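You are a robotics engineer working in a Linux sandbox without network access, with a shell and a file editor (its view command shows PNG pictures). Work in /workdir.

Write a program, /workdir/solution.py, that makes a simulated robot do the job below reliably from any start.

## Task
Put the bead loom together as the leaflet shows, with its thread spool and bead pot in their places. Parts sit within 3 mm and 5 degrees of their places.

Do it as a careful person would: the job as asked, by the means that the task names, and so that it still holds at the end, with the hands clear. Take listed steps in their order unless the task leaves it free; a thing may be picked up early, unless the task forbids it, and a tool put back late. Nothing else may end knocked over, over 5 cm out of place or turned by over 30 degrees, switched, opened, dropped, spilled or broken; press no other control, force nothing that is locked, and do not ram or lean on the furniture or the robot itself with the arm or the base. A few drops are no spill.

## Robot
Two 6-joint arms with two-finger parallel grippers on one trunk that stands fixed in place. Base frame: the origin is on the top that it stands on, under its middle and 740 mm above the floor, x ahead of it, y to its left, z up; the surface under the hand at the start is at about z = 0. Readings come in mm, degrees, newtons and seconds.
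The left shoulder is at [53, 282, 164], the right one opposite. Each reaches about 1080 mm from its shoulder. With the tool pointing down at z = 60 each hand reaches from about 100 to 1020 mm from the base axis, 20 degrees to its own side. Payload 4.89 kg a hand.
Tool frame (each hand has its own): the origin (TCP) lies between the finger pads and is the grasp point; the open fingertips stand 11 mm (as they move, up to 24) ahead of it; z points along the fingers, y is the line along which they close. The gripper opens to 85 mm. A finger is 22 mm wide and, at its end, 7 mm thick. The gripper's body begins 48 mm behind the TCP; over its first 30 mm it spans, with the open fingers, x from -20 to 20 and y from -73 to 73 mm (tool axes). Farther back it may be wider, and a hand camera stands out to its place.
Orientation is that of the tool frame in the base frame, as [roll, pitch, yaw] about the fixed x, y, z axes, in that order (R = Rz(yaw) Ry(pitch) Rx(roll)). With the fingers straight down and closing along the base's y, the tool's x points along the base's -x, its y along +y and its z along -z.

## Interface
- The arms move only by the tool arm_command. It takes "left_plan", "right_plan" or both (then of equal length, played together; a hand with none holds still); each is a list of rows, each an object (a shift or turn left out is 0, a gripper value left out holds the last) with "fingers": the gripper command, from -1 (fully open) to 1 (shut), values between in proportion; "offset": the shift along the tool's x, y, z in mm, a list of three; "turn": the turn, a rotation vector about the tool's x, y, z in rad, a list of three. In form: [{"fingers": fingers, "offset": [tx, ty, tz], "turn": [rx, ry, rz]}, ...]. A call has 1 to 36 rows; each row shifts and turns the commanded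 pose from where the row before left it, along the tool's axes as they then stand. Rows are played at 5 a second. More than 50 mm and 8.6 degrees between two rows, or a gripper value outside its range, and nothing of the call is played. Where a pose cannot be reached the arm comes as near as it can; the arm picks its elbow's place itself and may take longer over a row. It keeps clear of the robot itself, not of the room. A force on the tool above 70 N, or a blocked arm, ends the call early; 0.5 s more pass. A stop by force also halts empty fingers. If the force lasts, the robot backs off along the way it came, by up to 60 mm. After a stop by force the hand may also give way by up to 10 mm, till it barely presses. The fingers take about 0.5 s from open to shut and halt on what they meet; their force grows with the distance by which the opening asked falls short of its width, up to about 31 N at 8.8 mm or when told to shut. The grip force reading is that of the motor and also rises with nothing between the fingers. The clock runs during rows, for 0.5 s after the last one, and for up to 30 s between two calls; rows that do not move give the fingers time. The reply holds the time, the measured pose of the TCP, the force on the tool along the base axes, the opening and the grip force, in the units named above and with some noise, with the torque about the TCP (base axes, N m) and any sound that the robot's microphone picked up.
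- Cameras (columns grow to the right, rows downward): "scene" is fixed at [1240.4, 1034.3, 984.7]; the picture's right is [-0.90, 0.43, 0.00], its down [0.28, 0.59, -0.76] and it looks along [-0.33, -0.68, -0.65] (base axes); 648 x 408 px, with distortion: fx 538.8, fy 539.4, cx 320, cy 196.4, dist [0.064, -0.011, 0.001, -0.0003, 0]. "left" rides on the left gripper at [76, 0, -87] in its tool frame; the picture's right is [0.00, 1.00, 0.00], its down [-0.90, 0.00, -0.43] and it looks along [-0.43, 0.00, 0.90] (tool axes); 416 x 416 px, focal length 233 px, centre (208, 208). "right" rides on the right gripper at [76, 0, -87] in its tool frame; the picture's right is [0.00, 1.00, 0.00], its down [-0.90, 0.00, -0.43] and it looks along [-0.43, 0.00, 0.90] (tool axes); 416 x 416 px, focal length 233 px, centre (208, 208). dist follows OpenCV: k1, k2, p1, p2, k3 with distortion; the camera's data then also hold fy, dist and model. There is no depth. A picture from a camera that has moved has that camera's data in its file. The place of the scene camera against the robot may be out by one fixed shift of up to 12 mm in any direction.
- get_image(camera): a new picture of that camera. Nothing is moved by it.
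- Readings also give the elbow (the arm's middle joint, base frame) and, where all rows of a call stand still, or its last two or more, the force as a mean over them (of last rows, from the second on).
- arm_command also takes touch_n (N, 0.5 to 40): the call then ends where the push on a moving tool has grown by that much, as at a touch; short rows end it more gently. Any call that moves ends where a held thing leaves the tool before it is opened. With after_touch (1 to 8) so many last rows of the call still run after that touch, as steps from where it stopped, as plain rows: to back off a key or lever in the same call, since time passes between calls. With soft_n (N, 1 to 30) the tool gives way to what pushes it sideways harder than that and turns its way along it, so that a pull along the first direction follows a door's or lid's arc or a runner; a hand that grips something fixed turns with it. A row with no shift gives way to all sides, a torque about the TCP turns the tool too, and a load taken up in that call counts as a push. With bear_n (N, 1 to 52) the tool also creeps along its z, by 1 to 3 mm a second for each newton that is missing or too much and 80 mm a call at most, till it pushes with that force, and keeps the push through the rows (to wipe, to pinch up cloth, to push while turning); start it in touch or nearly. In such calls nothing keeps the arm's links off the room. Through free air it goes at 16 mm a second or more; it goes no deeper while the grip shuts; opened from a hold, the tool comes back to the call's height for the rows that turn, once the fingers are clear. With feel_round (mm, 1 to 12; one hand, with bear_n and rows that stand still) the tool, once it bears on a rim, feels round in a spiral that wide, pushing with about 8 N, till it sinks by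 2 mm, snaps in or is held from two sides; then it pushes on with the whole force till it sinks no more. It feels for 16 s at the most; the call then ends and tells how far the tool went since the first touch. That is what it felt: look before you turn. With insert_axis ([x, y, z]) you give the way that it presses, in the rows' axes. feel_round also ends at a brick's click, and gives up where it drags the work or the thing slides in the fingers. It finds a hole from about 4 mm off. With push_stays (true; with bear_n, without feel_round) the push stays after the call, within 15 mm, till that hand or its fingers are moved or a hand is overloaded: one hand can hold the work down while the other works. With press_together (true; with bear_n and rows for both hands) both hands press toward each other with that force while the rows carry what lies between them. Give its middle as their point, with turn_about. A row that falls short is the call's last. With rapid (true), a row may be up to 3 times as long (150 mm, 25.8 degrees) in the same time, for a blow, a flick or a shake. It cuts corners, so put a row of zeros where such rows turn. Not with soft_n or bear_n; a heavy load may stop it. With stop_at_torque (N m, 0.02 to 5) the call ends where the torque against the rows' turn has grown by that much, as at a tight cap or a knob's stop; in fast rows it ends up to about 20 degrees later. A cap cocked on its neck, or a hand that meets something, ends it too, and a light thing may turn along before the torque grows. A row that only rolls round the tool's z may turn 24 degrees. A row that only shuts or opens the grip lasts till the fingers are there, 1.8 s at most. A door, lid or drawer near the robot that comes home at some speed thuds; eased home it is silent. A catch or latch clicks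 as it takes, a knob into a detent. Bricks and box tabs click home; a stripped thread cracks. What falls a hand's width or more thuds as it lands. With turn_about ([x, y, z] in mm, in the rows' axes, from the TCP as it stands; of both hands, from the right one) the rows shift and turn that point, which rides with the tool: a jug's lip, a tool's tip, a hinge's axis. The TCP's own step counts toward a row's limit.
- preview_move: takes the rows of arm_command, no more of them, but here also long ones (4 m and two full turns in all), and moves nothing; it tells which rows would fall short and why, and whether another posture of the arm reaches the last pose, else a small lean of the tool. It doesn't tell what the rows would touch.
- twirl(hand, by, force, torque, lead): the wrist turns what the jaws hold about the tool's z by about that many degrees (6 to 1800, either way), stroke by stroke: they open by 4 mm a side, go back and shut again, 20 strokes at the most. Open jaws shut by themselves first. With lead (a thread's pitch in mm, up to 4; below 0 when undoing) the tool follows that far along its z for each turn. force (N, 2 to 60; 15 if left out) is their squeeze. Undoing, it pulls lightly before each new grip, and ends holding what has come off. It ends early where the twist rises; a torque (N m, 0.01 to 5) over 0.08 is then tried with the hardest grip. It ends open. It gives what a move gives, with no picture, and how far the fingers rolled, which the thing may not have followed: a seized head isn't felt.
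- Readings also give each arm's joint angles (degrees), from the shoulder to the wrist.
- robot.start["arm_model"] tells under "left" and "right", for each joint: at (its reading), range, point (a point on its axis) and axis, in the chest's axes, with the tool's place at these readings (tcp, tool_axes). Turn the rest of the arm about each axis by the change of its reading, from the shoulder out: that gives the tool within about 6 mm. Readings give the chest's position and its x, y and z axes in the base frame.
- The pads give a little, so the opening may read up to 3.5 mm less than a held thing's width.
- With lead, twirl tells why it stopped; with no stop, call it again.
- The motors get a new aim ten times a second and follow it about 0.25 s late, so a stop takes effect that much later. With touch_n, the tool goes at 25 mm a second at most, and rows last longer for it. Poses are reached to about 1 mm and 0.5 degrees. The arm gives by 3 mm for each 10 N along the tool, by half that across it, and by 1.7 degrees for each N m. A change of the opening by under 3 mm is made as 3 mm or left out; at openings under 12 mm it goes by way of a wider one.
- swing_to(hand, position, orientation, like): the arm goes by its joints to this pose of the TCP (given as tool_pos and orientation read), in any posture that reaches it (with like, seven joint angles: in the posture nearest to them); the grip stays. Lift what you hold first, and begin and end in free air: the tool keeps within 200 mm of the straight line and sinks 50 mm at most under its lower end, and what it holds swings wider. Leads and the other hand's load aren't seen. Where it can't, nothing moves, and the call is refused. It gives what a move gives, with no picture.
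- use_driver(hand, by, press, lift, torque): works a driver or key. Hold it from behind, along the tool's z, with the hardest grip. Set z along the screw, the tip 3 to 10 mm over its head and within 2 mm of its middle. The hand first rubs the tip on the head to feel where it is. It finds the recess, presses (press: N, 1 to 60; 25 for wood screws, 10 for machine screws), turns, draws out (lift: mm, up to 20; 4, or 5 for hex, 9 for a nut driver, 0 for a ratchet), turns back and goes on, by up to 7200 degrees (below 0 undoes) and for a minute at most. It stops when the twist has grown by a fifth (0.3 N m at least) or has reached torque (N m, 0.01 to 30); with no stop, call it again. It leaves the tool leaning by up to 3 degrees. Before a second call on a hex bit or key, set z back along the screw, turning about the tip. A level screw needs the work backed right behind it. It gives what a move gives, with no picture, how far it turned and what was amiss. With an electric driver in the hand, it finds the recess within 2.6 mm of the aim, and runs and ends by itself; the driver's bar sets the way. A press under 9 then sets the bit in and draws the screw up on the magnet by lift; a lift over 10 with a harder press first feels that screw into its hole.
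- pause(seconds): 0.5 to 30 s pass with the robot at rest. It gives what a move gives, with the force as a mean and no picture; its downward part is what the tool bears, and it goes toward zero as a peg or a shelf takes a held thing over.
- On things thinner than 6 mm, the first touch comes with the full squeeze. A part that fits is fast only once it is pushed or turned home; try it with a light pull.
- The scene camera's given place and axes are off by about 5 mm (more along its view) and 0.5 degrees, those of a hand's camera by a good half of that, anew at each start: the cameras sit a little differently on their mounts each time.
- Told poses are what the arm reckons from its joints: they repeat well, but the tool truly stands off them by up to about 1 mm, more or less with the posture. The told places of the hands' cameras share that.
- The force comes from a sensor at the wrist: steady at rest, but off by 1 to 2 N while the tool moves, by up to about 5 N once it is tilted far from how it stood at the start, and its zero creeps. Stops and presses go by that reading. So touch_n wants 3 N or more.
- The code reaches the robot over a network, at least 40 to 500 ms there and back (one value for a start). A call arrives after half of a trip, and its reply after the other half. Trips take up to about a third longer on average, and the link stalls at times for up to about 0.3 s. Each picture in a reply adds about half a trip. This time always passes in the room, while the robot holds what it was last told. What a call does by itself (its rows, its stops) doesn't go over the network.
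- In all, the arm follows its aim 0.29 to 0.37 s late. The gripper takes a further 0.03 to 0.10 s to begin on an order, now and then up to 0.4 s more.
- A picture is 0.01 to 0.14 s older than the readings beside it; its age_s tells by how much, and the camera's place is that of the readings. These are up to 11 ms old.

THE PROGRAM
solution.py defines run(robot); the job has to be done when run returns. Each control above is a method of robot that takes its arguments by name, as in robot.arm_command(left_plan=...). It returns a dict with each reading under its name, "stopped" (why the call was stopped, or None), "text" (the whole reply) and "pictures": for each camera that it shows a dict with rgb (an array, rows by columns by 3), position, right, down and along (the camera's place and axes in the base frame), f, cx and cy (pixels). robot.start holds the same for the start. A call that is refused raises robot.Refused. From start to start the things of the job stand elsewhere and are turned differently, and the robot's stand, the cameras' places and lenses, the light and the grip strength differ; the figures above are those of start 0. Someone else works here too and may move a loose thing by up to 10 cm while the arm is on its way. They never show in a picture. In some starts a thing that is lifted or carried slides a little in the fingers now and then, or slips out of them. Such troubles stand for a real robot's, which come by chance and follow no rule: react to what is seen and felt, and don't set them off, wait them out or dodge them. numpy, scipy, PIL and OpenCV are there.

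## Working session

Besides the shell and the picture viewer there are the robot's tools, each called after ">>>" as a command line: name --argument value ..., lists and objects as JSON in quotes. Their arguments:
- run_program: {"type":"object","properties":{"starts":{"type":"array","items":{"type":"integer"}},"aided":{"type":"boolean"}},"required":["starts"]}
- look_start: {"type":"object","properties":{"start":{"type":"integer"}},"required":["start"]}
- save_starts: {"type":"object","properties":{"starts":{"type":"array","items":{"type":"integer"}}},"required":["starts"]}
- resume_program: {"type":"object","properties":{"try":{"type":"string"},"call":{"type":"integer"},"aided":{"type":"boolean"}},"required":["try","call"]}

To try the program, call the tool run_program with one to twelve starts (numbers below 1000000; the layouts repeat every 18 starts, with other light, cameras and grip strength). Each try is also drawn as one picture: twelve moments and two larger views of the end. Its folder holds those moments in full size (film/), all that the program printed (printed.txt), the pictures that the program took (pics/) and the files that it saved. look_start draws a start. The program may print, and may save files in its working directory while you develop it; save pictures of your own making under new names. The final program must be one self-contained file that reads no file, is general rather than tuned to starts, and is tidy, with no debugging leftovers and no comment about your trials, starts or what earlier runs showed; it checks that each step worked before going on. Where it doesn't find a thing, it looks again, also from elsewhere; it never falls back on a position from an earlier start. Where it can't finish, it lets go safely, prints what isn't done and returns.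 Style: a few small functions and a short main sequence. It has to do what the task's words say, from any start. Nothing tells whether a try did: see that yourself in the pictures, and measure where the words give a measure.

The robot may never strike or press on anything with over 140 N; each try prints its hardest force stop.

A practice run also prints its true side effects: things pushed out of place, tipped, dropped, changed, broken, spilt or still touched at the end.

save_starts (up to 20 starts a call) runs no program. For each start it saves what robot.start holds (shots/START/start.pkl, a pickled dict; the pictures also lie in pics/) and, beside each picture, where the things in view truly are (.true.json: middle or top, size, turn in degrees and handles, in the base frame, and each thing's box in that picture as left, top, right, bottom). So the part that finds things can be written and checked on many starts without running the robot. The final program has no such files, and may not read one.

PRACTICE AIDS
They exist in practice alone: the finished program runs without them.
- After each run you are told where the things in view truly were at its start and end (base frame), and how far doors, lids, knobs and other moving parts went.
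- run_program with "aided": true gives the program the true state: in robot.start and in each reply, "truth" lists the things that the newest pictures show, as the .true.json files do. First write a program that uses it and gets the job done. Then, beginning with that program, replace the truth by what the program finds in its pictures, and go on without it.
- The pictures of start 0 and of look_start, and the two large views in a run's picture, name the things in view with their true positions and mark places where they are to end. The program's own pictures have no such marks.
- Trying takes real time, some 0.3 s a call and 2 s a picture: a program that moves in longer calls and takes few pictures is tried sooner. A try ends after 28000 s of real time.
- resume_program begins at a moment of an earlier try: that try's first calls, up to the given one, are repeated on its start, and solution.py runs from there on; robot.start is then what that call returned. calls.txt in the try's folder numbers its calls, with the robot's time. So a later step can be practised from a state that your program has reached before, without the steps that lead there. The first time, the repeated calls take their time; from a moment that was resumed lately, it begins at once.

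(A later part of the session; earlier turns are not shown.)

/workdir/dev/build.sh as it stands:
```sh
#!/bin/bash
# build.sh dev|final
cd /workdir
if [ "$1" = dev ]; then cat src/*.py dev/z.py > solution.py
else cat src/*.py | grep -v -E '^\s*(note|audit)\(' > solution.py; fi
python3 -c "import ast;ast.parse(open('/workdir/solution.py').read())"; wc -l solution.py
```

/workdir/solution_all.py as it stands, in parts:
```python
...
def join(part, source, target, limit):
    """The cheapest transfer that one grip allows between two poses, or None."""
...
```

```bash
cd /workdir; cat > dev/st.py <<'E'
import re,glob,numpy as np,collections
for f in sorted(glob.glob('/workdir/runs/0[23]*/log.txt'))[20:]:
    L=open(f).read().split('\n'); side=None; E=collections.defaultdict(list); S=[]
    for l in L:
        w=l.split()
        if len(w)>1 and w[1] in('left','right'): side=w[1]
        if 'AUDIT aiming' in l:
            m=re.search(r'base:([-\d.]+),([-\d.]+)',l)
            if m: E[side].append((float(m[1]),float(m[2])))
        if 'SETBACK' in l: S.append(' '.join(w[3:7]))
    print(f.split('/')[-2],*['%s n%d %s max %.1f'%(s[0],len(e),np.mean(e,0).round(1),np.linalg.norm(e,axis=1).max()) for s,e in sorted(E.items())],S)
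E
python3 dev/st.py; grep -n "locate base" runs/039_start224/log.txt | head -12; sed -n 1,214p src/d_see.py | grep -n "MOUNT_ERROR\|ARM_ERROR"
```

```text
023_start102 l n10 [ 1.7 -0.5] max 2.4 r n10 [-1.  -0.6] max 1.9 []
023_start103 l n10 [-0.4 -1.6] max 2.6 r n12 [-1.9  0.6] max 3.8 ['bar does not go', 'bar slipped out of']
023_start104 l n16 [1.1 0.9] max 2.9 r n6 [ 0.6 -0.9] max 1.7 ['bar does not go']
023_start105 l n14 [-1.6  1.2] max 2.8 r n18 [1.  0.5] max 4.0 ['plate does not go', 'plate does not go', 'plate does not go', 'spool is not where', 'roller does not go', 'roller does not go', 'roller does not go']
023_start106 l n10 [-0.7 -0.6] max 1.9 r n10 [-0.1  0.6] max 2.6 ['plate slipped out of', 'leaflet did not get']
023_start107 l n8 [ 1.3 -0.2] max 2.0 r n12 [-1.2 -0.8] max 2.1 []
023_start108 l n6 [-1.4 -0.8] max 1.8 r n16 [-1.3  2.1] max 4.8 ['plate does not go', 'right arm has no', 'bar slipped out of']
023_start109 l n14 [1.3 0.7] max 2.3 r n14 [ 0.6 -0.8] max 1.6 ['plate slipped out of', 'plate does not go', 'plate does not go', 'plate does not go', 'roller does not go', 'roller slipped out of']
023_start110 []
023_start114 l n6 [ 0.1 -0.2] max 0.8 r n14 [-0.2  0.2] max 1.8 []
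024_start110 l n10 [ 0.2 -1.1] max 1.9 r n10 [-1.1 -0.4] max 1.9 ['spool is not where']
024_start111 l n6 [-1.4 -1.8] max 2.6 r n14 [-0.6  1.1] max 3.2 ['bar is not where']
024_start112 l n8 [ 0.6 -0.5] max 1.4 r n14 [-1.1 -0.2] max 2.6 ['plate does not go', 'fingers did not shut', 'bar slipped out of']
024_start113 l n12 [ 0.8 -0.9] max 3.5 r n8 [-0.6 -1.5] max 3.2 ['fingers did not shut']
024_start115 l n8 [ 0.4 -0.2] max 1.0 r n12 [-0.4 -0.3] max 2.2 []
024_start116 l n12 [-0.7 -1.3] max 3.4 r n8 [-1.  -0.2] max 1.8 ['roller slipped out of', 'fingers did not shut']
024_start117 l n8 [-0.2 -1. ] max 1.6 r n12 [-0.9  1. ] max 3.3 []
024_start120 l n10 [-0.4  1. ] max 2.8 r n10 [0.2 0.7] max 1.6 []
024_start124 l n10 [-0.2  2. ] max 2.7 r n12 [ 0.7 -0.2] max 2.1 ['spool does not go']
024_start132 l n8 [-0.3  0.9] max 2.1 r n12 [0.5 0.4] max 2.2 []
027_start200 l n14 [ 1.4 -0.2] max 2.7 r n6 [ 0.6 -0.5] max 1.5 ['plate slipped out of', 'plate slipped out of', 'plate slipped out of', 'spool slipped out of', 'pot slipped out of']
027_start201 r n6 [-0.5 -1.6] max 4.1 ['plate slipped out of', 'plate slipped out of', 'plate slipped out of', 'plate slipped out of', 'plate slipped out of']
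027_start202 l n2 [-1.1 -0.6] max 1.3 r n6 [-0.   1.9] max 2.3 ['plate slipped out of', 'plate slipped out of', 'plate does not go', 'plate slipped out of', 'plate slipped out of']
027_start203 l n14 [-1.1 -1.5] max 5.2 r n8 [-0.7  1.5] max 3.1 ['plate slipped out of', 'plate slipped out of', 'plate slipped out of', 'plate slipped out of', 'plate does not go', 'spool slipped out of', 'pot slipped out of']
027_start204 l n8 [0.6 1.4] max 2.4 r n12 [ 1. -0.] max 1.6 ['plate slipped out of', 'plate slipped out of', 'plate slipped out of', 'plate slipped out of', 'spool slipped out of', 'pot slipped out of']
027_start205 l n8 [ 0.1 -0.8] max 1.8 r n12 [-1.  -0.8] max 3.2 ['plate slipped out of', 'plate slipped out of', 'plate slipped out of', 'plate slipped out of', 'spool is not where', 'spool slipped out of', 'pot slipped out of']
027_start206 l n12 [-0.1  0. ] max 1.1 r n8 [-0.8  0.7] max 1.9 ['plate slipped out of', 'plate slipped out of', 'plate slipped out of', 'plate slipped out of', 'spool slipped out of', 'pot slipped out of']
027_start207 l n8 [-1.9  0. ] max 2.4 r n12 [-0.   0.6] max 2.3 ['plate slipped out of', 'plate slipped out of', 'spool slipped out of']
029_start212 l n14 [ 0.1 -0.1] max 1.1 r n6 [ 1.4 -1.4] max 2.6 ['plate is not where', 'plate does not go', 'pot is not where']
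030_start218 l n10 [0.3 0.5] max 1.3 r n10 [0.8 0.4] max 2.7 []
030_start219 l n6 [0.3 0.7] max 0.9 r n18 [0.2 0.1] max 1.5 ['plate does not go', 'plate does not go', 'bar is not where']
032_start216 []
033_start211 l n12 [-0.4 -0.1] max 1.7 r n18 [-1.2  0.1] max 2.4 ['spool is not where']
033_start216 l n8 [1.1 1.6] max 2.2 r n22 [-0.4 -0.4] max 2.3 []
033_start217 l n16 [-0.2  1.5] max 2.1 r n14 [ 0.6 -0. ] max 1.7 []
037_start224 l n4 [-1.1 -1. ] max 2.3 r n8 [0.2 0.8] max 4.5 ['plate does not go', 'plate does not go']
038_start224 l n8 [-1.4 -0.5] max 2.2 []
039_start224 l n9 [-1.5 -1. ] max 2.6 r n4 [-1.2  0. ] max 5.2 ['base is not where', 'plate does not go']
223: 124   locate base 0.68 [894.8 -28.4   0.    0.    0.  175. ]
233: 128   locate base 0.57 [895.7 -27.8   0.    0.    0.  175.3]
287: 171   locate base 0.98 [892.3 -31.    0.    0.    0.  174.6]
422: 217   locate base 0.82 [898.4 -28.    0.    0.    0.  175. ]
432: 220   locate base 0.75 [899.1 -23.    0.    0.    0.  174.8]
495: 270   locate base 1.03 [895.9 -26.1   0.    0.    0.  175.1]
557: 298   locate base 1.03 [890.8 -24.7   0.    0.    0.  175. ]
563: 301   locate base 1.02 [890.8 -24.3   0.    0.    0.  174.9]
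574: 311   locate base 1.03 [891.  -24.4   0.    0.    0.  175. ]
597: 328   locate base 0.9 [895.1 -25.6   0.    0.    0.  175.3]
607: 330   locate base 0.87 [895.  -25.9   0.    0.    0.  175.3]
708: 398   locate base 1.0 [894.9 -25.6   0.    0.    0.  175.4]
136:ARM_ERROR = leeway((0.5, 0.5, 0.5), (0.1, 0.1, 0.1))
137:MOUNT_ERROR = leeway((2.5, 2.5, 5), (0.3, 0.3, 0.3))
```

```bash
cd /workdir; cat > dev/st2.py <<'E'
import re,glob,numpy as np,collections
M=collections.defaultdict(list)
for f in sorted(glob.glob('/workdir/runs/0[23]*/log.txt'))[8:]:
    L=open(f).read().split('\n')
    for i,l in enumerate(L):
        m=re.search(r'locate (\w+) ([-\d.]+)',l)
        if m:
            nxt=L[i+1]
            if 'AUDIT aiming' in nxt and m[1]=='base': M[nxt.split()[3].split(':')[0]].append(float(m[2]))
            if m[1]=='base' and float(m[2])<0.62:
                j=next(j for j in range(i,len(L)) if 'AUDIT survey' in L[j] or j==len(L)-1)
                prev=[x for x in L[:i] if 'locate base' in x][-1:]; fol=[x for x in L[i+1:] if 'locate base' in x or 'find base' in x][:2]
                print(f.split('/')[-2],l[:70],'| before',[p[19:60] for p in prev],'| after',[p[17:60] for p in fol])
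for k,v in M.items(): print(k,len(v),np.percentile(v,[0,2,5,10,25,50]).round(2))
E
python3 dev/st2.py; grep -l "base is not where" runs/*/printed.txt; ls runs/*/printed.txt | wc -l; cat runs/025*/printed.txt runs/026*/printed.txt runs/028*/printed.txt runs/034*/printed.txt | sort | uniq -c | sort -rn
```

```text
037_start224  338   locate base 0.6 [898.5 -23.8   0.    0.    0.  173.9] | before ['0.67 [897.5 -27.4   0.    0.    0.  175. '] | after ['e 1.06 [897.  -28.2   0.    0.    0.  175.1', 'e 0.92 [899.7 -84.9   0.    0.    0.  151.9']
037_start224  492   locate base -1.03 [ 926.2 -118.     0.     0.     0.   156.6] | before ['0.96 [897.6 -92.1   0.    0.    0.  148.9'] | after ['1.04 [ 785.1 -285.8    0.     0.     0.    ', 'e 0.94 [ 786.7 -286.3    0.     0.     0.  ']
039_start224  128   locate base 0.57 [895.7 -27.8   0.    0.    0.  175.3] | before ['0.68 [894.8 -28.4   0.    0.    0.  175. '] | after ['e 0.98 [892.3 -31.    0.    0.    0.  174.6', 'e 0.82 [898.4 -28.    0.    0.    0.  175. ']
plate 408 [0.6  0.75 0.8  0.83 0.9  0.96]
spool 96 [0.87 0.89 0.9  0.92 0.95 0.99]
pot 96 [0.64 0.65 0.71 0.84 0.88 0.91]
roller 205 [0.68 0.76 0.81 0.84 0.88 0.91]
bar 194 [0.71 0.77 0.8  0.83 0.87 0.91]
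runs/034_start224/printed.txt
runs/039_start224/printed.txt
146
     37 The loom is put together.
     10 Setback: the plate does not go in.
      8 Setback: the plate slipped out of the fingers.
      5 Setback: the roller slipped out of the fingers.
      5 Setback: the leaflet met something on its way.
      3 Setback: the spool slipped out of the fingers.
      3 Setback: the roller is not where it should be.
      2 Setback: the roller does not go in.
      2 Setback: the pot is not where it should be.
      2 Setback: the bar is not where it should be.
      2 Not done: 1 x plate not in place; 1 x spool not in place; 1 x pot not in place; 2 x roller not in place; 2 x bar not in place
      1 Setback: the fingers met something on their way to the bar.
      1 Setback: the fingers did not shut on the roller.
      1 Setback: the fingers did not shut on the pot.
      1 Setback: the base is not where it should be.
      1 Setback: the bar slipped out of the fingers.
      1 Not done: 2 x plate not in place; 1 x roller not in place; 2 x bar not in place
```

```bash
cd /workdir; dev/build.sh final; grep -n "note\|audit\|truth" solution.py; awk 'length>120' solution.py; cp solution.py /tmp/final_040.py; rm -rf /tmp/src_040; cp -r src /tmp/src_040; sed -n '/def probe/,/def set_aside/p' solution.py; sed -n 1,30p solution.py; cat dev/chk.py
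```

```text
1888 solution.py
    def probe(self, hand, target, holder):
        """Lifts a held rod that has stopped on a rim, and lowers it a little to each side in turn till it drops in."""
        clear = ENTRY[hand.held.kind] + 3
        for offset in PROBES:
            if hand.height_over(target) > 3:
                beside = moved(target, holder.pose[:3, :2] @ offset)
                hand.slide(moved(hand.pose, (clear - hand.height_over(target)) * UP), 4)
                hand.slide(hand.tool_over(beside, clear), 3)
                hand.slide(hand.tool_over(beside, -8), 2, touch_n=4)

    def put_down(self, hand, target):
        """Lowers the held part onto a target by touch, feeling for the seat if it is one, and lets go of it there."""
        part, entry = hand.held, ENTRY[hand.held.kind]
        holder = seat_of(Thing(part.kind, target), self.room.things)[0]
        target = self.line_up(hand, target, holder)
        hand.slide(hand.tool_over(target, -8), 2, touch_n=4)
        askew = part.kind == "plate" and hand.height_over(target) > entry + 2.5      # it could wedge in its slot
        if holder and part.kind in RODS:      # a rod that is dragged over the plates tips them
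            self.probe(hand, target, holder)
        elif holder and hand.height_over(target) > 3 and not askew:      # a harder press would turn it in the fingers
            hand.command([{}, {}], bear_n=3, feel_round=4, insert_axis=(-hand.pose[2, :3]).tolist())
        height = hand.height_over(target)
        if holder and not self.is_down(hand, height):
            hand.slide(moved(hand.pose, entry * UP), 5)
            raise Setback(f"the {part.kind} does not go in")
        self.room.in_doubt |= height > 3
        part.pose = target
        hand.release(hand.grip.opening, BACK_OFF)

    def set_aside(self, hand, source):
"""Puts the bead loom together: side plates, then spool and bead pot, then rollers and warp bars.

Things are found by fitting their known shapes to the pictures. Every grip is chosen so that the
arm clears the room both where it takes a part and where it sets it down.
Lengths are in mm, angles in degrees, poses are 4 x 4 matrices in the robot's base frame.
"""
from contextlib import suppress
from dataclasses import dataclass, field, replace
from functools import cached_property, lru_cache
from itertools import islice, product
from operator import itemgetter

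import cv2
import numpy as np
from scipy import ndimage, sparse
from scipy.sparse.csgraph import dijkstra
from scipy.spatial.transform import Rotation


# ---------------------------------------------------------------- poses

UP = np.array([0.0, 0.0, 1.0])


def shift(x=0.0, y=0.0, z=0.0):
    pose = np.eye(4)
    pose[:3, 3] = x, y, z
    return pose


# reads lines "start: bx by yaw | plates x y z yaw ... " 
import sys,re,numpy as np
for line in open(sys.argv[1]):
    if not line.strip(): continue
    name,rest=line.split(':',1); g=[[list(map(float,t.split())) for t in grp.split(',')] for grp in rest.split('|')]
    (b,),pl,ro,ba,(sp,),(po,)=g
    a=np.radians(b[2]); R=np.array([[np.cos(a),np.sin(a)],[-np.sin(a),np.cos(a)]])
    loc=lambda p:R@(np.array(p[:2])-b[:2]); wrap=lambda d,m:(d+m/2)%m-m/2
    e=[];t=[];seen=set()
    for p in pl:
        q=loc(p); s=np.sign(q); seen.add(('p',*s)); e.append(np.linalg.norm([*(q-s*[112,42]),p[2]-49])); t.append(abs(wrap(p[3]-b[2]-(0 if s[0]>0 else 180),360)))
    for k,grp,x,z in(('r',ro,126,56),('b',ba,95.5,83)):
        for p in grp:
            q=loc(p); seen.add((k,np.sign(q[0]))); e.append(np.linalg.norm([abs(q[0])-x,q[1],p[2]-z])); t.append(abs(wrap(p[3]-b[2],180)))
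    e.append(np.linalg.norm([*(loc(sp)-[-36,0]),sp[2]-39])); e.append(np.linalg.norm([*(loc(po)-[36,0]),po[2]-30]))
    print(name,'seats',len(seen),'worst mm %.1f'%max(e),'worst deg %.0f'%max(t),np.round(e,1))
```

>>> run_program --starts '[230,231,232,233,234,235,236,237,238,239]'

```text
start 230: the program ran to its end; ended at 1050 s after 388 calls; force stops 0; side effects: none; picture: runs/040_start230/film.png
truly, at the start (base frame, mm): loom base middle [849.0, 88.0, 26.0], turned 161.0 degrees; notched side plate middle [924.0, -224.0, 46.0], turned 9.0 degrees; notched side plate middle [916.0, -178.0, 46.0], turned 9.0 degrees; notched side plate middle [909.0, -133.0, 46.0], turned 9.0 degrees; notched side plate middle [901.0, -87.0, 46.0], turned 9.0 degrees; wooden roller middle [955.0, 265.0, 22.0], turned 88.0 degrees; steel warp bar middle [949.0, 505.0, 6.0], turned -41.0 degrees; wooden roller middle [957.0, 316.0, 22.0], turned 88.0 degrees; steel warp bar middle [765.0, 297.0, 6.0], turned -106.0 degrees; purple thread spool middle [992.0, -375.0, 19.0], turned 113.0 degrees; orange bead pot middle [740.0, 468.0, 18.0], turned 48.0 degrees; jump ring wire spool middle [400.0, -670.0, 75.0], turned 180.0 degrees; leaflet middle [554.0, 285.0, 133.0], turned -90.0 degrees; red sorting dish middle [270.0, -810.0, 76.0], turned 180.0 degrees; green gemstone middle [308.0, 374.0, 12.0], turned -90.0 degrees; blue gemstone middle [308.0, 267.0, 13.0], turned -90.0 degrees
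truly, at the end (base frame, mm): loom base middle [851.0, 89.0, 26.0], turned 160.0 degrees; notched side plate middle [731.0, 87.0, 49.0], turned 161.0 degrees; notched side plate middle [759.0, 166.0, 49.0], turned 160.0 degrees; notched side plate middle [942.0, 12.0, 49.0], turned -19.0 degrees; notched side plate middle [970.0, 91.0, 49.0], turned -19.0 degrees; wooden roller middle [969.0, 47.0, 56.0], turned -20.0 degrees; steel warp bar middle [939.0, 57.0, 83.0], turned -20.0 degrees; wooden roller middle [732.0, 131.0, 56.0], turned 160.0 degrees; steel warp bar middle [761.0, 120.0, 83.0], turned 160.0 degrees; purple thread spool middle [884.0, 76.0, 39.0], turned 133.0 degrees; orange bead pot middle [817.0, 100.0, 30.0], turned -151.0 degrees; jump ring wire spool middle [400.0, -670.0, 75.0], turned 180.0 degrees
Setback: the pot is not where it should be.
Setback: the pot is not where it should be.
The loom is put together.

start 231: the program ran to its end; ended at 1301 s after 500 calls; force stops 0; side effects: none; picture: runs/040_start231/film.png
truly, at the start (base frame, mm): loom base middle [841.0, -72.0, 26.0], turned -134.0 degrees; notched side plate middle [935.0, -425.0, 46.0], turned 17.0 degrees; notched side plate middle [921.0, -381.0, 46.0], turned 17.0 degrees; notched side plate middle [908.0, -337.0, 46.0], turned 17.0 degrees; notched side plate middle [894.0, -293.0, 46.0], turned 17.0 degrees; wooden roller middle [926.0, 178.0, 17.0], turned -84.0 degrees; steel warp bar middle [889.0, 376.0, 6.0], turned -150.0 degrees; wooden roller middle [953.0, 360.0, 15.0], turned 179.0 degrees; steel warp bar middle [772.0, 256.0, 6.0], turned 99.0 degrees; purple thread spool middle [788.0, -327.0, 19.0], turned 26.0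 degrees; orange bead pot middle [766.0, 198.0, 18.0], turned -87.0 degrees; leaflet middle [554.0, 135.0, 133.0], turned -90.0 degrees; leaflet middle [545.0, -349.0, 133.0], turned 88.0 degrees; green gemstone middle [308.0, 224.0, 12.0], turned -90.0 degrees; blue gemstone middle [308.0, 117.0, 13.0], turned -90.0 degrees; slotted stand middle [915.0, -359.0, 8.0], turned 107.0 degrees
truly, at the end (base frame, mm): loom base middle [839.0, -73.0, 26.0], turned -133.0 degrees; notched side plate middle [793.0, -183.0, 49.0], turned -133.0 degrees; notched side plate middle [732.0, -126.0, 49.0], turned -133.0 degrees; notched side plate middle [946.0, -20.0, 49.0], turned 47.0 degrees; notched side plate middle [885.0, 38.0, 49.0], turned 47.0 degrees; wooden roller middle [753.0, -165.0, 56.0], turned 47.0 degrees; steel warp bar middle [904.0, -4.0, 83.0], turned 47.0 degrees; wooden roller middle [924.0, 20.0, 56.0], turned 47.0 degrees; steel warp bar middle [774.0, -142.0, 83.0], turned -133.0 degrees; purple thread spool middle [864.0, -46.0, 39.0], turned -8.0 degrees; orange bead pot middle [815.0, -99.0, 30.0], turned -91.0 degrees
Setback: the plate does not go in.
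Setback: the spool slipped out of the fingers.
Setback: the roller does not go in.
The loom is put together.

start 232: the program ran to its end; ended at 937 s after 368 calls; force stops 0; side effects: none; picture: runs/040_start232/film.png
truly, at the start (base frame, mm): loom base middle [793.0, 12.0, 26.0], turned -69.0 degrees; notched side plate middle [784.0, -340.0, 46.0], turned 1.0 degrees; notched side plate middle [783.0, -294.0, 46.0], turned 1.0 degrees; notched side plate middle [782.0, -248.0, 46.0], turned 1.0 degrees; notched side plate middle [781.0, -203.0, 46.0], turned 1.0 degrees; wooden roller middle [930.0, 236.0, 22.0], turned 90.0 degrees; steel warp bar middle [823.0, 398.0, 6.0], turned -154.0 degrees; wooden roller middle [934.0, 443.0, 11.0], turned 106.0 degrees; steel warp bar middle [689.0, 266.0, 6.0], turned -15.0 degrees; purple thread spool middle [961.0, -52.0, 19.0], turned 123.0 degrees; orange bead pot middle [995.0, 122.0, 18.0], turned 155.0 degrees; leaflet middle [523.0, -236.0, 133.0], turned 92.0 degrees; leaflet middle [554.0, 235.0, 133.0], turned -90.0 degrees; slotted stand middle [783.0, -271.0, 8.0], turned 91.0 degrees; green gemstone middle [308.0, 324.0, 12.0], turned -90.0 degrees; small stone tray middle [250.0, -252.0, 6.0], turned -90.0 degrees
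truly, at the end (base frame, mm): loom base middle [793.0, 12.0, 26.0], turned -69.0 degrees; notched side plate middle [795.0, -108.0, 49.0], turned -69.0 degrees; notched side plate middle [873.0, -77.0, 49.0], turned -69.0 degrees; notched side plate middle [792.0, 131.0, 49.0], turned 111.0 degrees; notched side plate middle [713.0, 101.0, 49.0], turned 111.0 degrees; wooden roller middle [747.0, 129.0, 56.0], turned 111.0 degrees; steel warp bar middle [758.0, 100.0, 83.0], turned 111.0 degrees; wooden roller middle [839.0, -106.0, 56.0], turned -69.0 degrees; steel warp bar middle [828.0, -76.0, 83.0], turned 111.0 degrees; purple thread spool middle [780.0, 45.0, 39.0], turned 146.0 degrees; orange bead pot middle [806.0, -22.0, 30.0], turned 112.0 degrees; jump ring wire spool middle [400.0, -720.0, 75.0], turned 180.0 degrees
Setback: the fingers did not shut on the roller.
The loom is put together.

start 233: the program ran to its end; ended at 810 s after 311 calls; force stops 0; side effects: none; picture: runs/040_start233/film.png
truly, at the start (base frame, mm): loom base middle [924.0, 4.0, 26.0], turned -90.0 degrees; notched side plate middle [831.0, -344.0, 46.0], turned 14.0 degrees; notched side plate middle [820.0, -299.0, 46.0], turned 14.0 degrees; notched side plate middle [809.0, -254.0, 46.0], turned 14.0 degrees; notched side plate middle [797.0, -210.0, 46.0], turned 14.0 degrees; wooden roller middle [790.0, 83.0, 11.0], turned 161.0 degrees; steel warp bar middle [967.0, 457.0, 6.0], turned 92.0 degrees; wooden roller middle [777.0, 254.0, 11.0], turned -90.0 degrees; steel warp bar middle [948.0, 344.0, 12.0], turned 116.0 degrees; purple thread spool middle [833.0, -430.0, 19.0], turned 125.0 degrees; orange bead pot middle [733.0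, -19.0, 18.0], turned 2.0 degrees; leaflet middle [586.0, -233.0, 133.0], turned 93.0 degrees; leaflet middle [554.0, 235.0, 133.0], turned -90.0 degrees; white gemstone middle [250.0, -282.0, 12.0], turned -90.0 degrees; white gemstone middle [250.0, -207.0, 12.0], turned -90.0 degrees; small stone tray middle [250.0, -252.0, 6.0], turned -90.0 degrees
truly, at the end (base frame, mm): loom base middle [924.0, 4.0, 26.0], turned -90.0 degrees; notched side plate middle [883.0, -108.0, 49.0], turned -90.0 degrees; notched side plate middle [967.0, -107.0, 49.0], turned -89.0 degrees; notched side plate middle [965.0, 117.0, 49.0], turned 90.0 degrees; notched side plate middle [881.0, 116.0, 49.0], turned 90.0 degrees; wooden roller middle [925.0, -121.0, 56.0], turned 90.0 degrees; steel warp bar middle [923.0, 100.0, 83.0], turned 91.0 degrees; wooden roller middle [923.0, 130.0, 56.0], turned -89.0 degrees; steel warp bar middle [924.0, -90.0, 83.0], turned 90.0 degrees; purple thread spool middle [924.0, 41.0, 39.0], turned -30.0 degrees; orange bead pot middle [924.0, -31.0, 30.0], turned 54.0 degrees; jump ring wire spool middle [400.0, -720.0, 75.0], turned 180.0 degrees
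The loom is put together.

start 234: the program ran to its end; ended at 836 s after 310 calls; force stops 0; side effects: none; picture: runs/040_start234/film.png
truly, at the start (base frame, mm): loom base middle [843.0, -49.0, 26.0], turned 89.0 degrees; notched side plate middle [826.0, -401.0, 46.0], turned 17.0 degrees; notched side plate middle [812.0, -357.0, 46.0], turned 17.0 degrees; notched side plate middle [799.0, -313.0, 46.0], turned 17.0 degrees; notched side plate middle [785.0, -269.0, 46.0], turned 17.0 degrees; wooden roller middle [971.0, 188.0, 17.0], turned 125.0 degrees; steel warp bar middle [958.0, 419.0, 6.0], turned -44.0 degrees; wooden roller middle [739.0, -46.0, 11.0], turned -175.0 degrees; steel warp bar middle [790.0, 210.0, 6.0], turned -104.0 degrees; purple thread spool middle [999.0, -105.0, 19.0], turned -143.0 degrees; orange bead pot middle [711.0, 85.0, 18.0], turned 65.0 degrees; leaflet middle [553.0, -268.0, 133.0], turned 98.0 degrees; leaflet middle [554.0, 185.0, 133.0], turned -90.0 degrees; slotted stand middle [806.0, -335.0, 8.0], turned 107.0 degrees; roller rest middle [925.0, 227.0, 12.0], turned 92.0 degrees; green gemstone middle [308.0, 274.0, 12.0], turned -90.0 degrees
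truly, at the end (base frame, mm): loom base middle [842.0, -48.0, 26.0], turned 88.0 degrees; notched side plate middle [881.0, -161.0, 49.0], turned -92.0 degrees; notched side plate middle [796.0, -159.0, 49.0], turned -92.0 degrees; notched side plate middle [804.0, 65.0, 49.0], turned 88.0 degrees; notched side plate middle [888.0, 62.0, 49.0], turned 88.0 degrees; wooden roller middle [847.0, 77.0, 56.0], turned 88.0 degrees; steel warp bar middle [838.0, -143.0, 83.0], turned -92.0 degrees; wooden roller middle [838.0, -174.0, 56.0], turned 88.0 degrees; steel warp bar middle [846.0, 46.0, 83.0], turned -92.0 degrees; purple thread spool middle [841.0, -84.0, 39.0], turned 112.0 degrees; orange bead pot middle [844.0, -12.0, 30.0], turned -36.0 degrees; jump ring wire spool middle [400.0, -770.0, 75.0], turned 180.0 degrees
The loom is put together.

start 235: the program ran to its end; ended at 907 s after 349 calls; force stops 0; side effects: none; picture: runs/040_start235/film.png
truly, at the start (base frame, mm): loom base middle [772.0, 48.0, 26.0], turned -92.0 degrees; notched side plate middle [858.0, -290.0, 46.0], turned -11.0 degrees; notched side plate middle [866.0, -244.0, 46.0], turned -11.0 degrees; notched side plate middle [874.0, -199.0, 46.0], turned -11.0 degrees; notched side plate middle [883.0, -154.0, 46.0], turned -11.0 degrees; wooden roller middle [1028.0, 185.0, 11.0], turned 165.0 degrees; steel warp bar middle [915.0, 81.0, 6.0], turned 176.0 degrees; wooden roller middle [924.0, 238.0, 22.0], turned 89.0 degrees; steel warp bar middle [919.0, 380.0, 8.0], turned 46.0 degrees; purple thread spool middle [768.0, -259.0, 19.0], turned -132.0 degrees; orange bead pot middle [722.0, 256.0, 18.0], turned -24.0 degrees; leaflet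 middle [554.0, 185.0, 133.0], turned -90.0 degrees; jump ring wire spool middle [400.0, -770.0, 75.0], turned -180.0 degrees; green gemstone middle [308.0, 274.0, 12.0], turned -90.0 degrees; blue gemstone middle [308.0, 167.0, 13.0], turned -90.0 degrees; white gemstone middle [305.0, -343.0, 12.0], turned -90.0 degrees
truly, at the end (base frame, mm): loom base middle [770.0, 49.0, 26.0], turned -91.0 degrees; notched side plate middle [810.0, -64.0, 49.0], turned -91.0 degrees; notched side plate middle [726.0, -62.0, 49.0], turned -91.0 degrees; notched side plate middle [731.0, 162.0, 49.0], turned 89.0 degrees; notched side plate middle [815.0, 161.0, 49.0], turned 89.0 degrees; wooden roller middle [767.0, -77.0, 56.0], turned 89.0 degrees; steel warp bar middle [768.0, -46.0, 83.0], turned -91.0 degrees; wooden roller middle [773.0, 175.0, 56.0], turned 89.0 degrees; steel warp bar middle [772.0, 145.0, 83.0], turned 89.0 degrees; purple thread spool middle [770.0, 86.0, 39.0], turned -34.0 degrees; orange bead pot middle [769.0, 13.0, 30.0], turned -14.0 degrees; jump ring wire spool middle [400.0, -770.0, 75.0], turned -180.0 degrees
Setback: the spool is not where it should be.
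The loom is put together.

start 236: the program ran to its end; ended at 862 s after 349 calls; force stops 0; side effects: none; picture: runs/040_start236/film.png
truly, at the start (base frame, mm): loom base middle [870.0, 11.0, 26.0], turned 95.0 degrees; notched side plate middle [778.0, -358.0, 46.0], turned -23.0 degrees; notched side plate middle [796.0, -316.0, 46.0], turned -23.0 degrees; notched side plate middle [814.0, -274.0, 46.0], turned -23.0 degrees; notched side plate middle [831.0, -231.0, 46.0], turned -23.0 degrees; wooden roller middle [1016.0, 76.0, 11.0], turned 13.0 degrees; steel warp bar middle [682.0, 211.0, 6.0], turned -167.0 degrees; wooden roller middle [722.0, 72.0, 11.0], turned 25.0 degrees; steel warp bar middle [848.0, 190.0, 6.0], turned 75.0 degrees; purple thread spool middle [930.0, -363.0, 19.0], turned 145.0 degrees; orange bead pot middle [746.0, 256.0, 18.0], turned -80.0 degrees; leaflet middle [554.0, 235.0, 133.0], turned -90.0 degrees; leaflet middle [575.0, -221.0, 133.0], turned 93.0 degrees; blue gemstone middle [308.0, 217.0, 13.0], turned -90.0 degrees; green gemstone middle [308.0, 324.0, 12.0], turned -90.0 degrees; red gemstone middle [250.0, 272.0, 14.0], turned -90.0 degrees
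truly, at the end (base frame, mm): loom base middle [871.0, 11.0, 26.0], turned 95.0 degrees; notched side plate middle [839.0, -104.0, 49.0], turned -85.0 degrees; notched side plate middle [923.0, -97.0, 49.0], turned -85.0 degrees; notched side plate middle [903.0, 126.0, 49.0], turned 95.0 degrees; notched side plate middle [819.0, 119.0, 49.0], turned 95.0 degrees; wooden roller middle [883.0, -115.0, 56.0], turned 95.0 degrees; steel warp bar middle [863.0, 106.0, 83.0], turned 95.0 degrees; wooden roller middle [860.0, 136.0, 56.0], turned -85.0 degrees; steel warp bar middle [879.0, -84.0, 83.0], turned 95.0 degrees; purple thread spool middle [874.0, -24.0, 39.0], turned 131.0 degrees; orange bead pot middle [868.0, 48.0, 30.0], turned -98.0 degrees; jump ring wire spool middle [400.0, -720.0, 75.0], turned 180.0 degrees
Setback: the pot is not where it should be.
The loom is put together.

start 237: the program ran to its end; ended at 893 s after 342 calls; force stops 0; side effects: none; picture: runs/040_start237/film.png
truly, at the start (base frame, mm): loom base middle [843.0, -47.0, 26.0], turned 90.0 degrees; notched side plate middle [980.0, -391.0, 46.0], turned 34.0 degrees; notched side plate middle [955.0, -353.0, 46.0], turned 34.0 degrees; notched side plate middle [929.0, -315.0, 46.0], turned 34.0 degrees; notched side plate middle [903.0, -277.0, 46.0], turned 34.0 degrees; wooden roller middle [997.0, -39.0, 11.0], turned -103.0 degrees; steel warp bar middle [911.0, 202.0, 12.0], turned -176.0 degrees; wooden roller middle [747.0, 311.0, 11.0], turned -171.0 degrees; steel warp bar middle [939.0, 412.0, 6.0], turned 59.0 degrees; purple thread spool middle [764.0, -273.0, 19.0], turned -132.0 degrees; orange bead pot middle [769.0,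 172.0, 18.0], turned 142.0 degrees; leaflet middle [554.0, 185.0, 133.0], turned -90.0 degrees; jump ring wire spool middle [400.0, -770.0, 75.0], turned 180.0 degrees; green gemstone middle [308.0, 274.0, 12.0], turned -90.0 degrees; red gemstone middle [250.0, 222.0, 14.0], turned -90.0 degrees; red sorting dish middle [270.0, -910.0, 76.0], turned 180.0 degrees
truly, at the end (base frame, mm): loom base middle [843.0, -47.0, 26.0], turned 90.0 degrees; notched side plate middle [884.0, 65.0, 49.0], turned 90.0 degrees; notched side plate middle [800.0, 65.0, 49.0], turned 90.0 degrees; notched side plate middle [885.0, -159.0, 49.0], turned -90.0 degrees; notched side plate middle [801.0, -159.0, 49.0], turned -90.0 degrees; wooden roller middle [843.0, -173.0, 56.0], turned -90.0 degrees; steel warp bar middle [843.0, -142.0, 83.0], turned -90.0 degrees; wooden roller middle [842.0, 79.0, 56.0], turned 90.0 degrees; steel warp bar middle [842.0, 49.0, 83.0], turned -90.0 degrees; purple thread spool middle [842.0, -83.0, 39.0], turned -120.0 degrees; orange bead pot middle [843.0, -11.0, 30.0], turned 82.0 degrees; jump ring wire spool middle [400.0, -770.0, 75.0], turned 180.0 degrees
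Setback: the bar is not where it should be.
The loom is put together.

start 238: the program ran to its end; ended at 888 s after 329 calls; force stops 0; side effects: none; picture: runs/040_start238/film.png
truly, at the start (base frame, mm): loom base middle [875.0, -15.0, 26.0], turned -90.0 degrees; notched side plate middle [934.0, -385.0, 46.0], turned 18.0 degrees; notched side plate middle [920.0, -341.0, 46.0], turned 18.0 degrees; notched side plate middle [906.0, -297.0, 46.0], turned 18.0 degrees; notched side plate middle [892.0, -254.0, 46.0], turned 18.0 degrees; wooden roller middle [794.0, 337.0, 11.0], turned 78.0 degrees; steel warp bar middle [894.0, 182.0, 6.0], turned -90.0 degrees; wooden roller middle [793.0, 267.0, 11.0], turned -82.0 degrees; steel warp bar middle [868.0, 440.0, 6.0], turned -73.0 degrees; purple thread spool middle [1023.0, -231.0, 19.0], turned 141.0 degrees; orange bead pot middle [747.0, 198.0, 18.0], turned 24.0 degrees; leaflet middle [554.0, 235.0, 133.0], turned -90.0 degrees; jump ring wire spool middle [400.0, -720.0, 75.0], turned 180.0 degrees; blue gemstone middle [308.0, 217.0, 13.0], turned -90.0 degrees; red sorting dish middle [270.0, -860.0, 76.0], turned 180.0 degrees; jar lid middle [500.0, -940.0, 128.0], turned 180.0 degrees
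truly, at the end (base frame, mm): loom base middle [874.0, -15.0, 26.0], turned -90.0 degrees; notched side plate middle [831.0, -127.0, 49.0], turned -90.0 degrees; notched side plate middle [916.0, 96.0, 49.0], turned 90.0 degrees; notched side plate middle [916.0, -128.0, 49.0], turned -90.0 degrees; notched side plate middle [832.0, 97.0, 49.0], turned 90.0 degrees; wooden roller middle [874.0, -142.0, 56.0], turned -91.0 degrees; steel warp bar middle [875.0, 79.0, 83.0], turned -90.0 degrees; wooden roller middle [875.0, 110.0, 56.0], turned 90.0 degrees; steel warp bar middle [873.0, -111.0, 83.0], turned 89.0 degrees; purple thread spool middle [874.0, 20.0, 39.0], turned 174.0 degrees; orange bead pot middle [873.0, -52.0, 30.0], turned 51.0 degrees; jump ring wire spool middle [400.0, -720.0, 75.0], turned 180.0 degrees
The loom is put together.

start 239: the program ran to its end; ended at 730 s after 297 calls; force stops 0; side effects: none; picture: runs/040_start239/film.png
truly, at the start (base frame, mm): loom base middle [826.0, 49.0, 26.0], turned 100.0 degrees; notched side plate middle [857.0, -327.0, 46.0], turned 9.0 degrees; notched side plate middle [850.0, -282.0, 46.0], turned 9.0 degrees; notched side plate middle [843.0, -236.0, 46.0], turned 9.0 degrees; notched side plate middle [835.0, -191.0, 46.0], turned 9.0 degrees; wooden roller middle [984.0, 34.0, 11.0], turned 44.0 degrees; steel warp bar middle [991.0, 285.0, 6.0], turned -38.0 degrees; wooden roller middle [930.0, 551.0, 12.0], turned 104.0 degrees; steel warp bar middle [824.0, 463.0, 6.0], turned -24.0 degrees; purple thread spool middle [699.0, 36.0, 19.0], turned 159.0 degrees; orange bead pot middle [833.0, 327.0, 18.0], turned -25.0 degrees; leaflet middle [554.0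, 285.0, 133.0], turned -90.0 degrees; jump ring wire spool middle [400.0, -670.0, 75.0], turned 180.0 degrees; jar lid middle [500.0, -890.0, 128.0], turned 180.0 degrees; red sorting dish middle [270.0, -810.0, 76.0], turned 180.0 degrees; blue gemstone middle [308.0, 267.0, 13.0], turned -90.0 degrees
truly, at the end (base frame, mm): loom base middle [823.0, 49.0, 26.0], turned 98.0 degrees; notched side plate middle [796.0, -68.0, 49.0], turned -82.0 degrees; notched side plate middle [766.0, 154.0, 49.0], turned 97.0 degrees; notched side plate middle [879.0, -57.0, 49.0], turned -82.0 degrees; notched side plate middle [849.0, 165.0, 49.0], turned 98.0 degrees; wooden roller middle [840.0, -77.0, 56.0], turned 98.0 degrees; steel warp bar middle [835.0, -46.0, 83.0], turned -82.0 degrees; wooden roller middle [806.0, 173.0, 56.0], turned 97.0 degrees; steel warp bar middle [810.0, 143.0, 83.0], turned -83.0 degrees; purple thread spool middle [827.0, 13.0, 39.0], turned -54.0 degrees; orange bead pot middle [817.0, 84.0, 30.0], turned 97.0 degrees; jump ring wire spool middle [400.0, -670.0, 75.0], turned 180.0 degrees
The loom is put together.
```

```bash
cd /workdir; cat > /tmp/e040.txt <<'E'
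230: 851 89 160|731 87 49 161,759 166 49 160,942 12 49 -19,970 91 49 -19|969 47 56 -20,732 131 56 160|939 57 83 -20,761 120 83 160|884 76 39|817 100 30
231: 839 -73 -133|793 -183 49 -133,732 -126 49 -133,946 -20 49 47,885 38 49 47|753 -165 56 47,924 20 56 47|904 -4 83 47,774 -142 83 -133|864 -46 39|815 -99 30
232: 793 12 -69|795 -108 49 -69,873 -77 49 -69,792 131 49 111,713 101 49 111|747 129 56 111,839 -106 56 -69|758 100 83 111,828 -76 83 111|780 45 39|806 -22 30
233: 924 4 -90|883 -108 49 -90,967 -107 49 -89,965 117 49 90,881 116 49 90|925 -121 56 90,923 130 56 -89|923 100 83 91,924 -90 83 90|924 41 39|924 -31 30
234: 842 -48 88|881 -161 49 -92,796 -159 49 -92,804 65 49 88,888 62 49 88|847 77 56 88,838 -174 56 88|838 -143 83 -92,846 46 83 -92|841 -84 39|844 -12 30
235: 770 49 -91|810 -64 49 -91,726 -62 49 -91,731 162 49 89,815 161 49 89|767 -77 56 89,773 175 56 89|768 -46 83 -91,772 145 83 89|770 86 39|769 13 30
236: 871 11 95|839 -104 49 -85,923 -97 49 -85,903 126 49 95,819 119 49 95|883 -115 56 95,860 136 56 -85|863 106 83 95,879 -84 83 95|874 -24 39|868 48 30
237: 843 -47 90|884 65 49 90,800 65 49 90,885 -159 49 -90,801 -159 49 -90|843 -173 56 -90,842 79 56 90|843 -142 83 -90,842 49 83 -90|842 -83 39|843 -11 30
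238: 874 -15 -90|831 -127 49 -90,916 96 49 90,916 -128 49 -90,832 97 49 90|874 -142 56 -91,875 110 56 90|875 79 83 -90,873 -111 83 89|874 20 39|873 -52 30
239: 823 49 98|796 -68 49 -82,766 154 49 97,879 -57 49 -82,849 165 49 98|840 -77 56 98,806 173 56 97|835 -46 83 -82,810 143 83 -83|827 13 39|817 84 30
E
python3 dev/chk.py /tmp/e040.txt
```

```text
230 seats 8 worst mm 1.9 worst deg 1 [0.9 1.4 0.8 1.  1.2 1.2 1.9 1.7 1.1 1.3]
231 seats 8 worst mm 1.3 worst deg 0 [0.6 0.3 0.3 0.6 0.2 1.3 0.9 0.9 0.8 0.6]
232 seats 8 worst mm 1.4 worst deg 0 [1.1 0.8 0.6 0.8 1.1 0.9 1.4 1.4 0.6 0.4]
233 seats 8 worst mm 1.5 worst deg 1 [1.  1.4 1.4 1.  1.4 1.  1.1 1.5 1.  1. ]
234 seats 8 worst mm 1.6 worst deg 0 [1.  0.5 0.4 0.5 1.1 0.4 0.8 1.6 0.3 0.7]
235 seats 8 worst mm 1.3 worst deg 0 [0.3 0.3 1.1 1.3 0.8 0.8 0.6 0.6 1.2 0.4]
236 seats 8 worst mm 1.1 worst deg 0 [0.2 0.4 0.2 0.4 1.1 0.5 0.4 0.4 0.9 1.1]
237 seats 8 worst mm 1.1 worst deg 0 [1.  1.  0.  0.  0.  1.  0.5 1.1 1.  0. ]
238 seats 8 worst mm 1.8 worst deg 1 [1.  1.  1.  0.  1.  1.4 1.8 1.1 1.  1.4]
239 seats 8 worst mm 1.5 worst deg 1 [1.  0.2 1.5 0.8 1.3 0.9 1.4 0.6 1.1 1.2]
```

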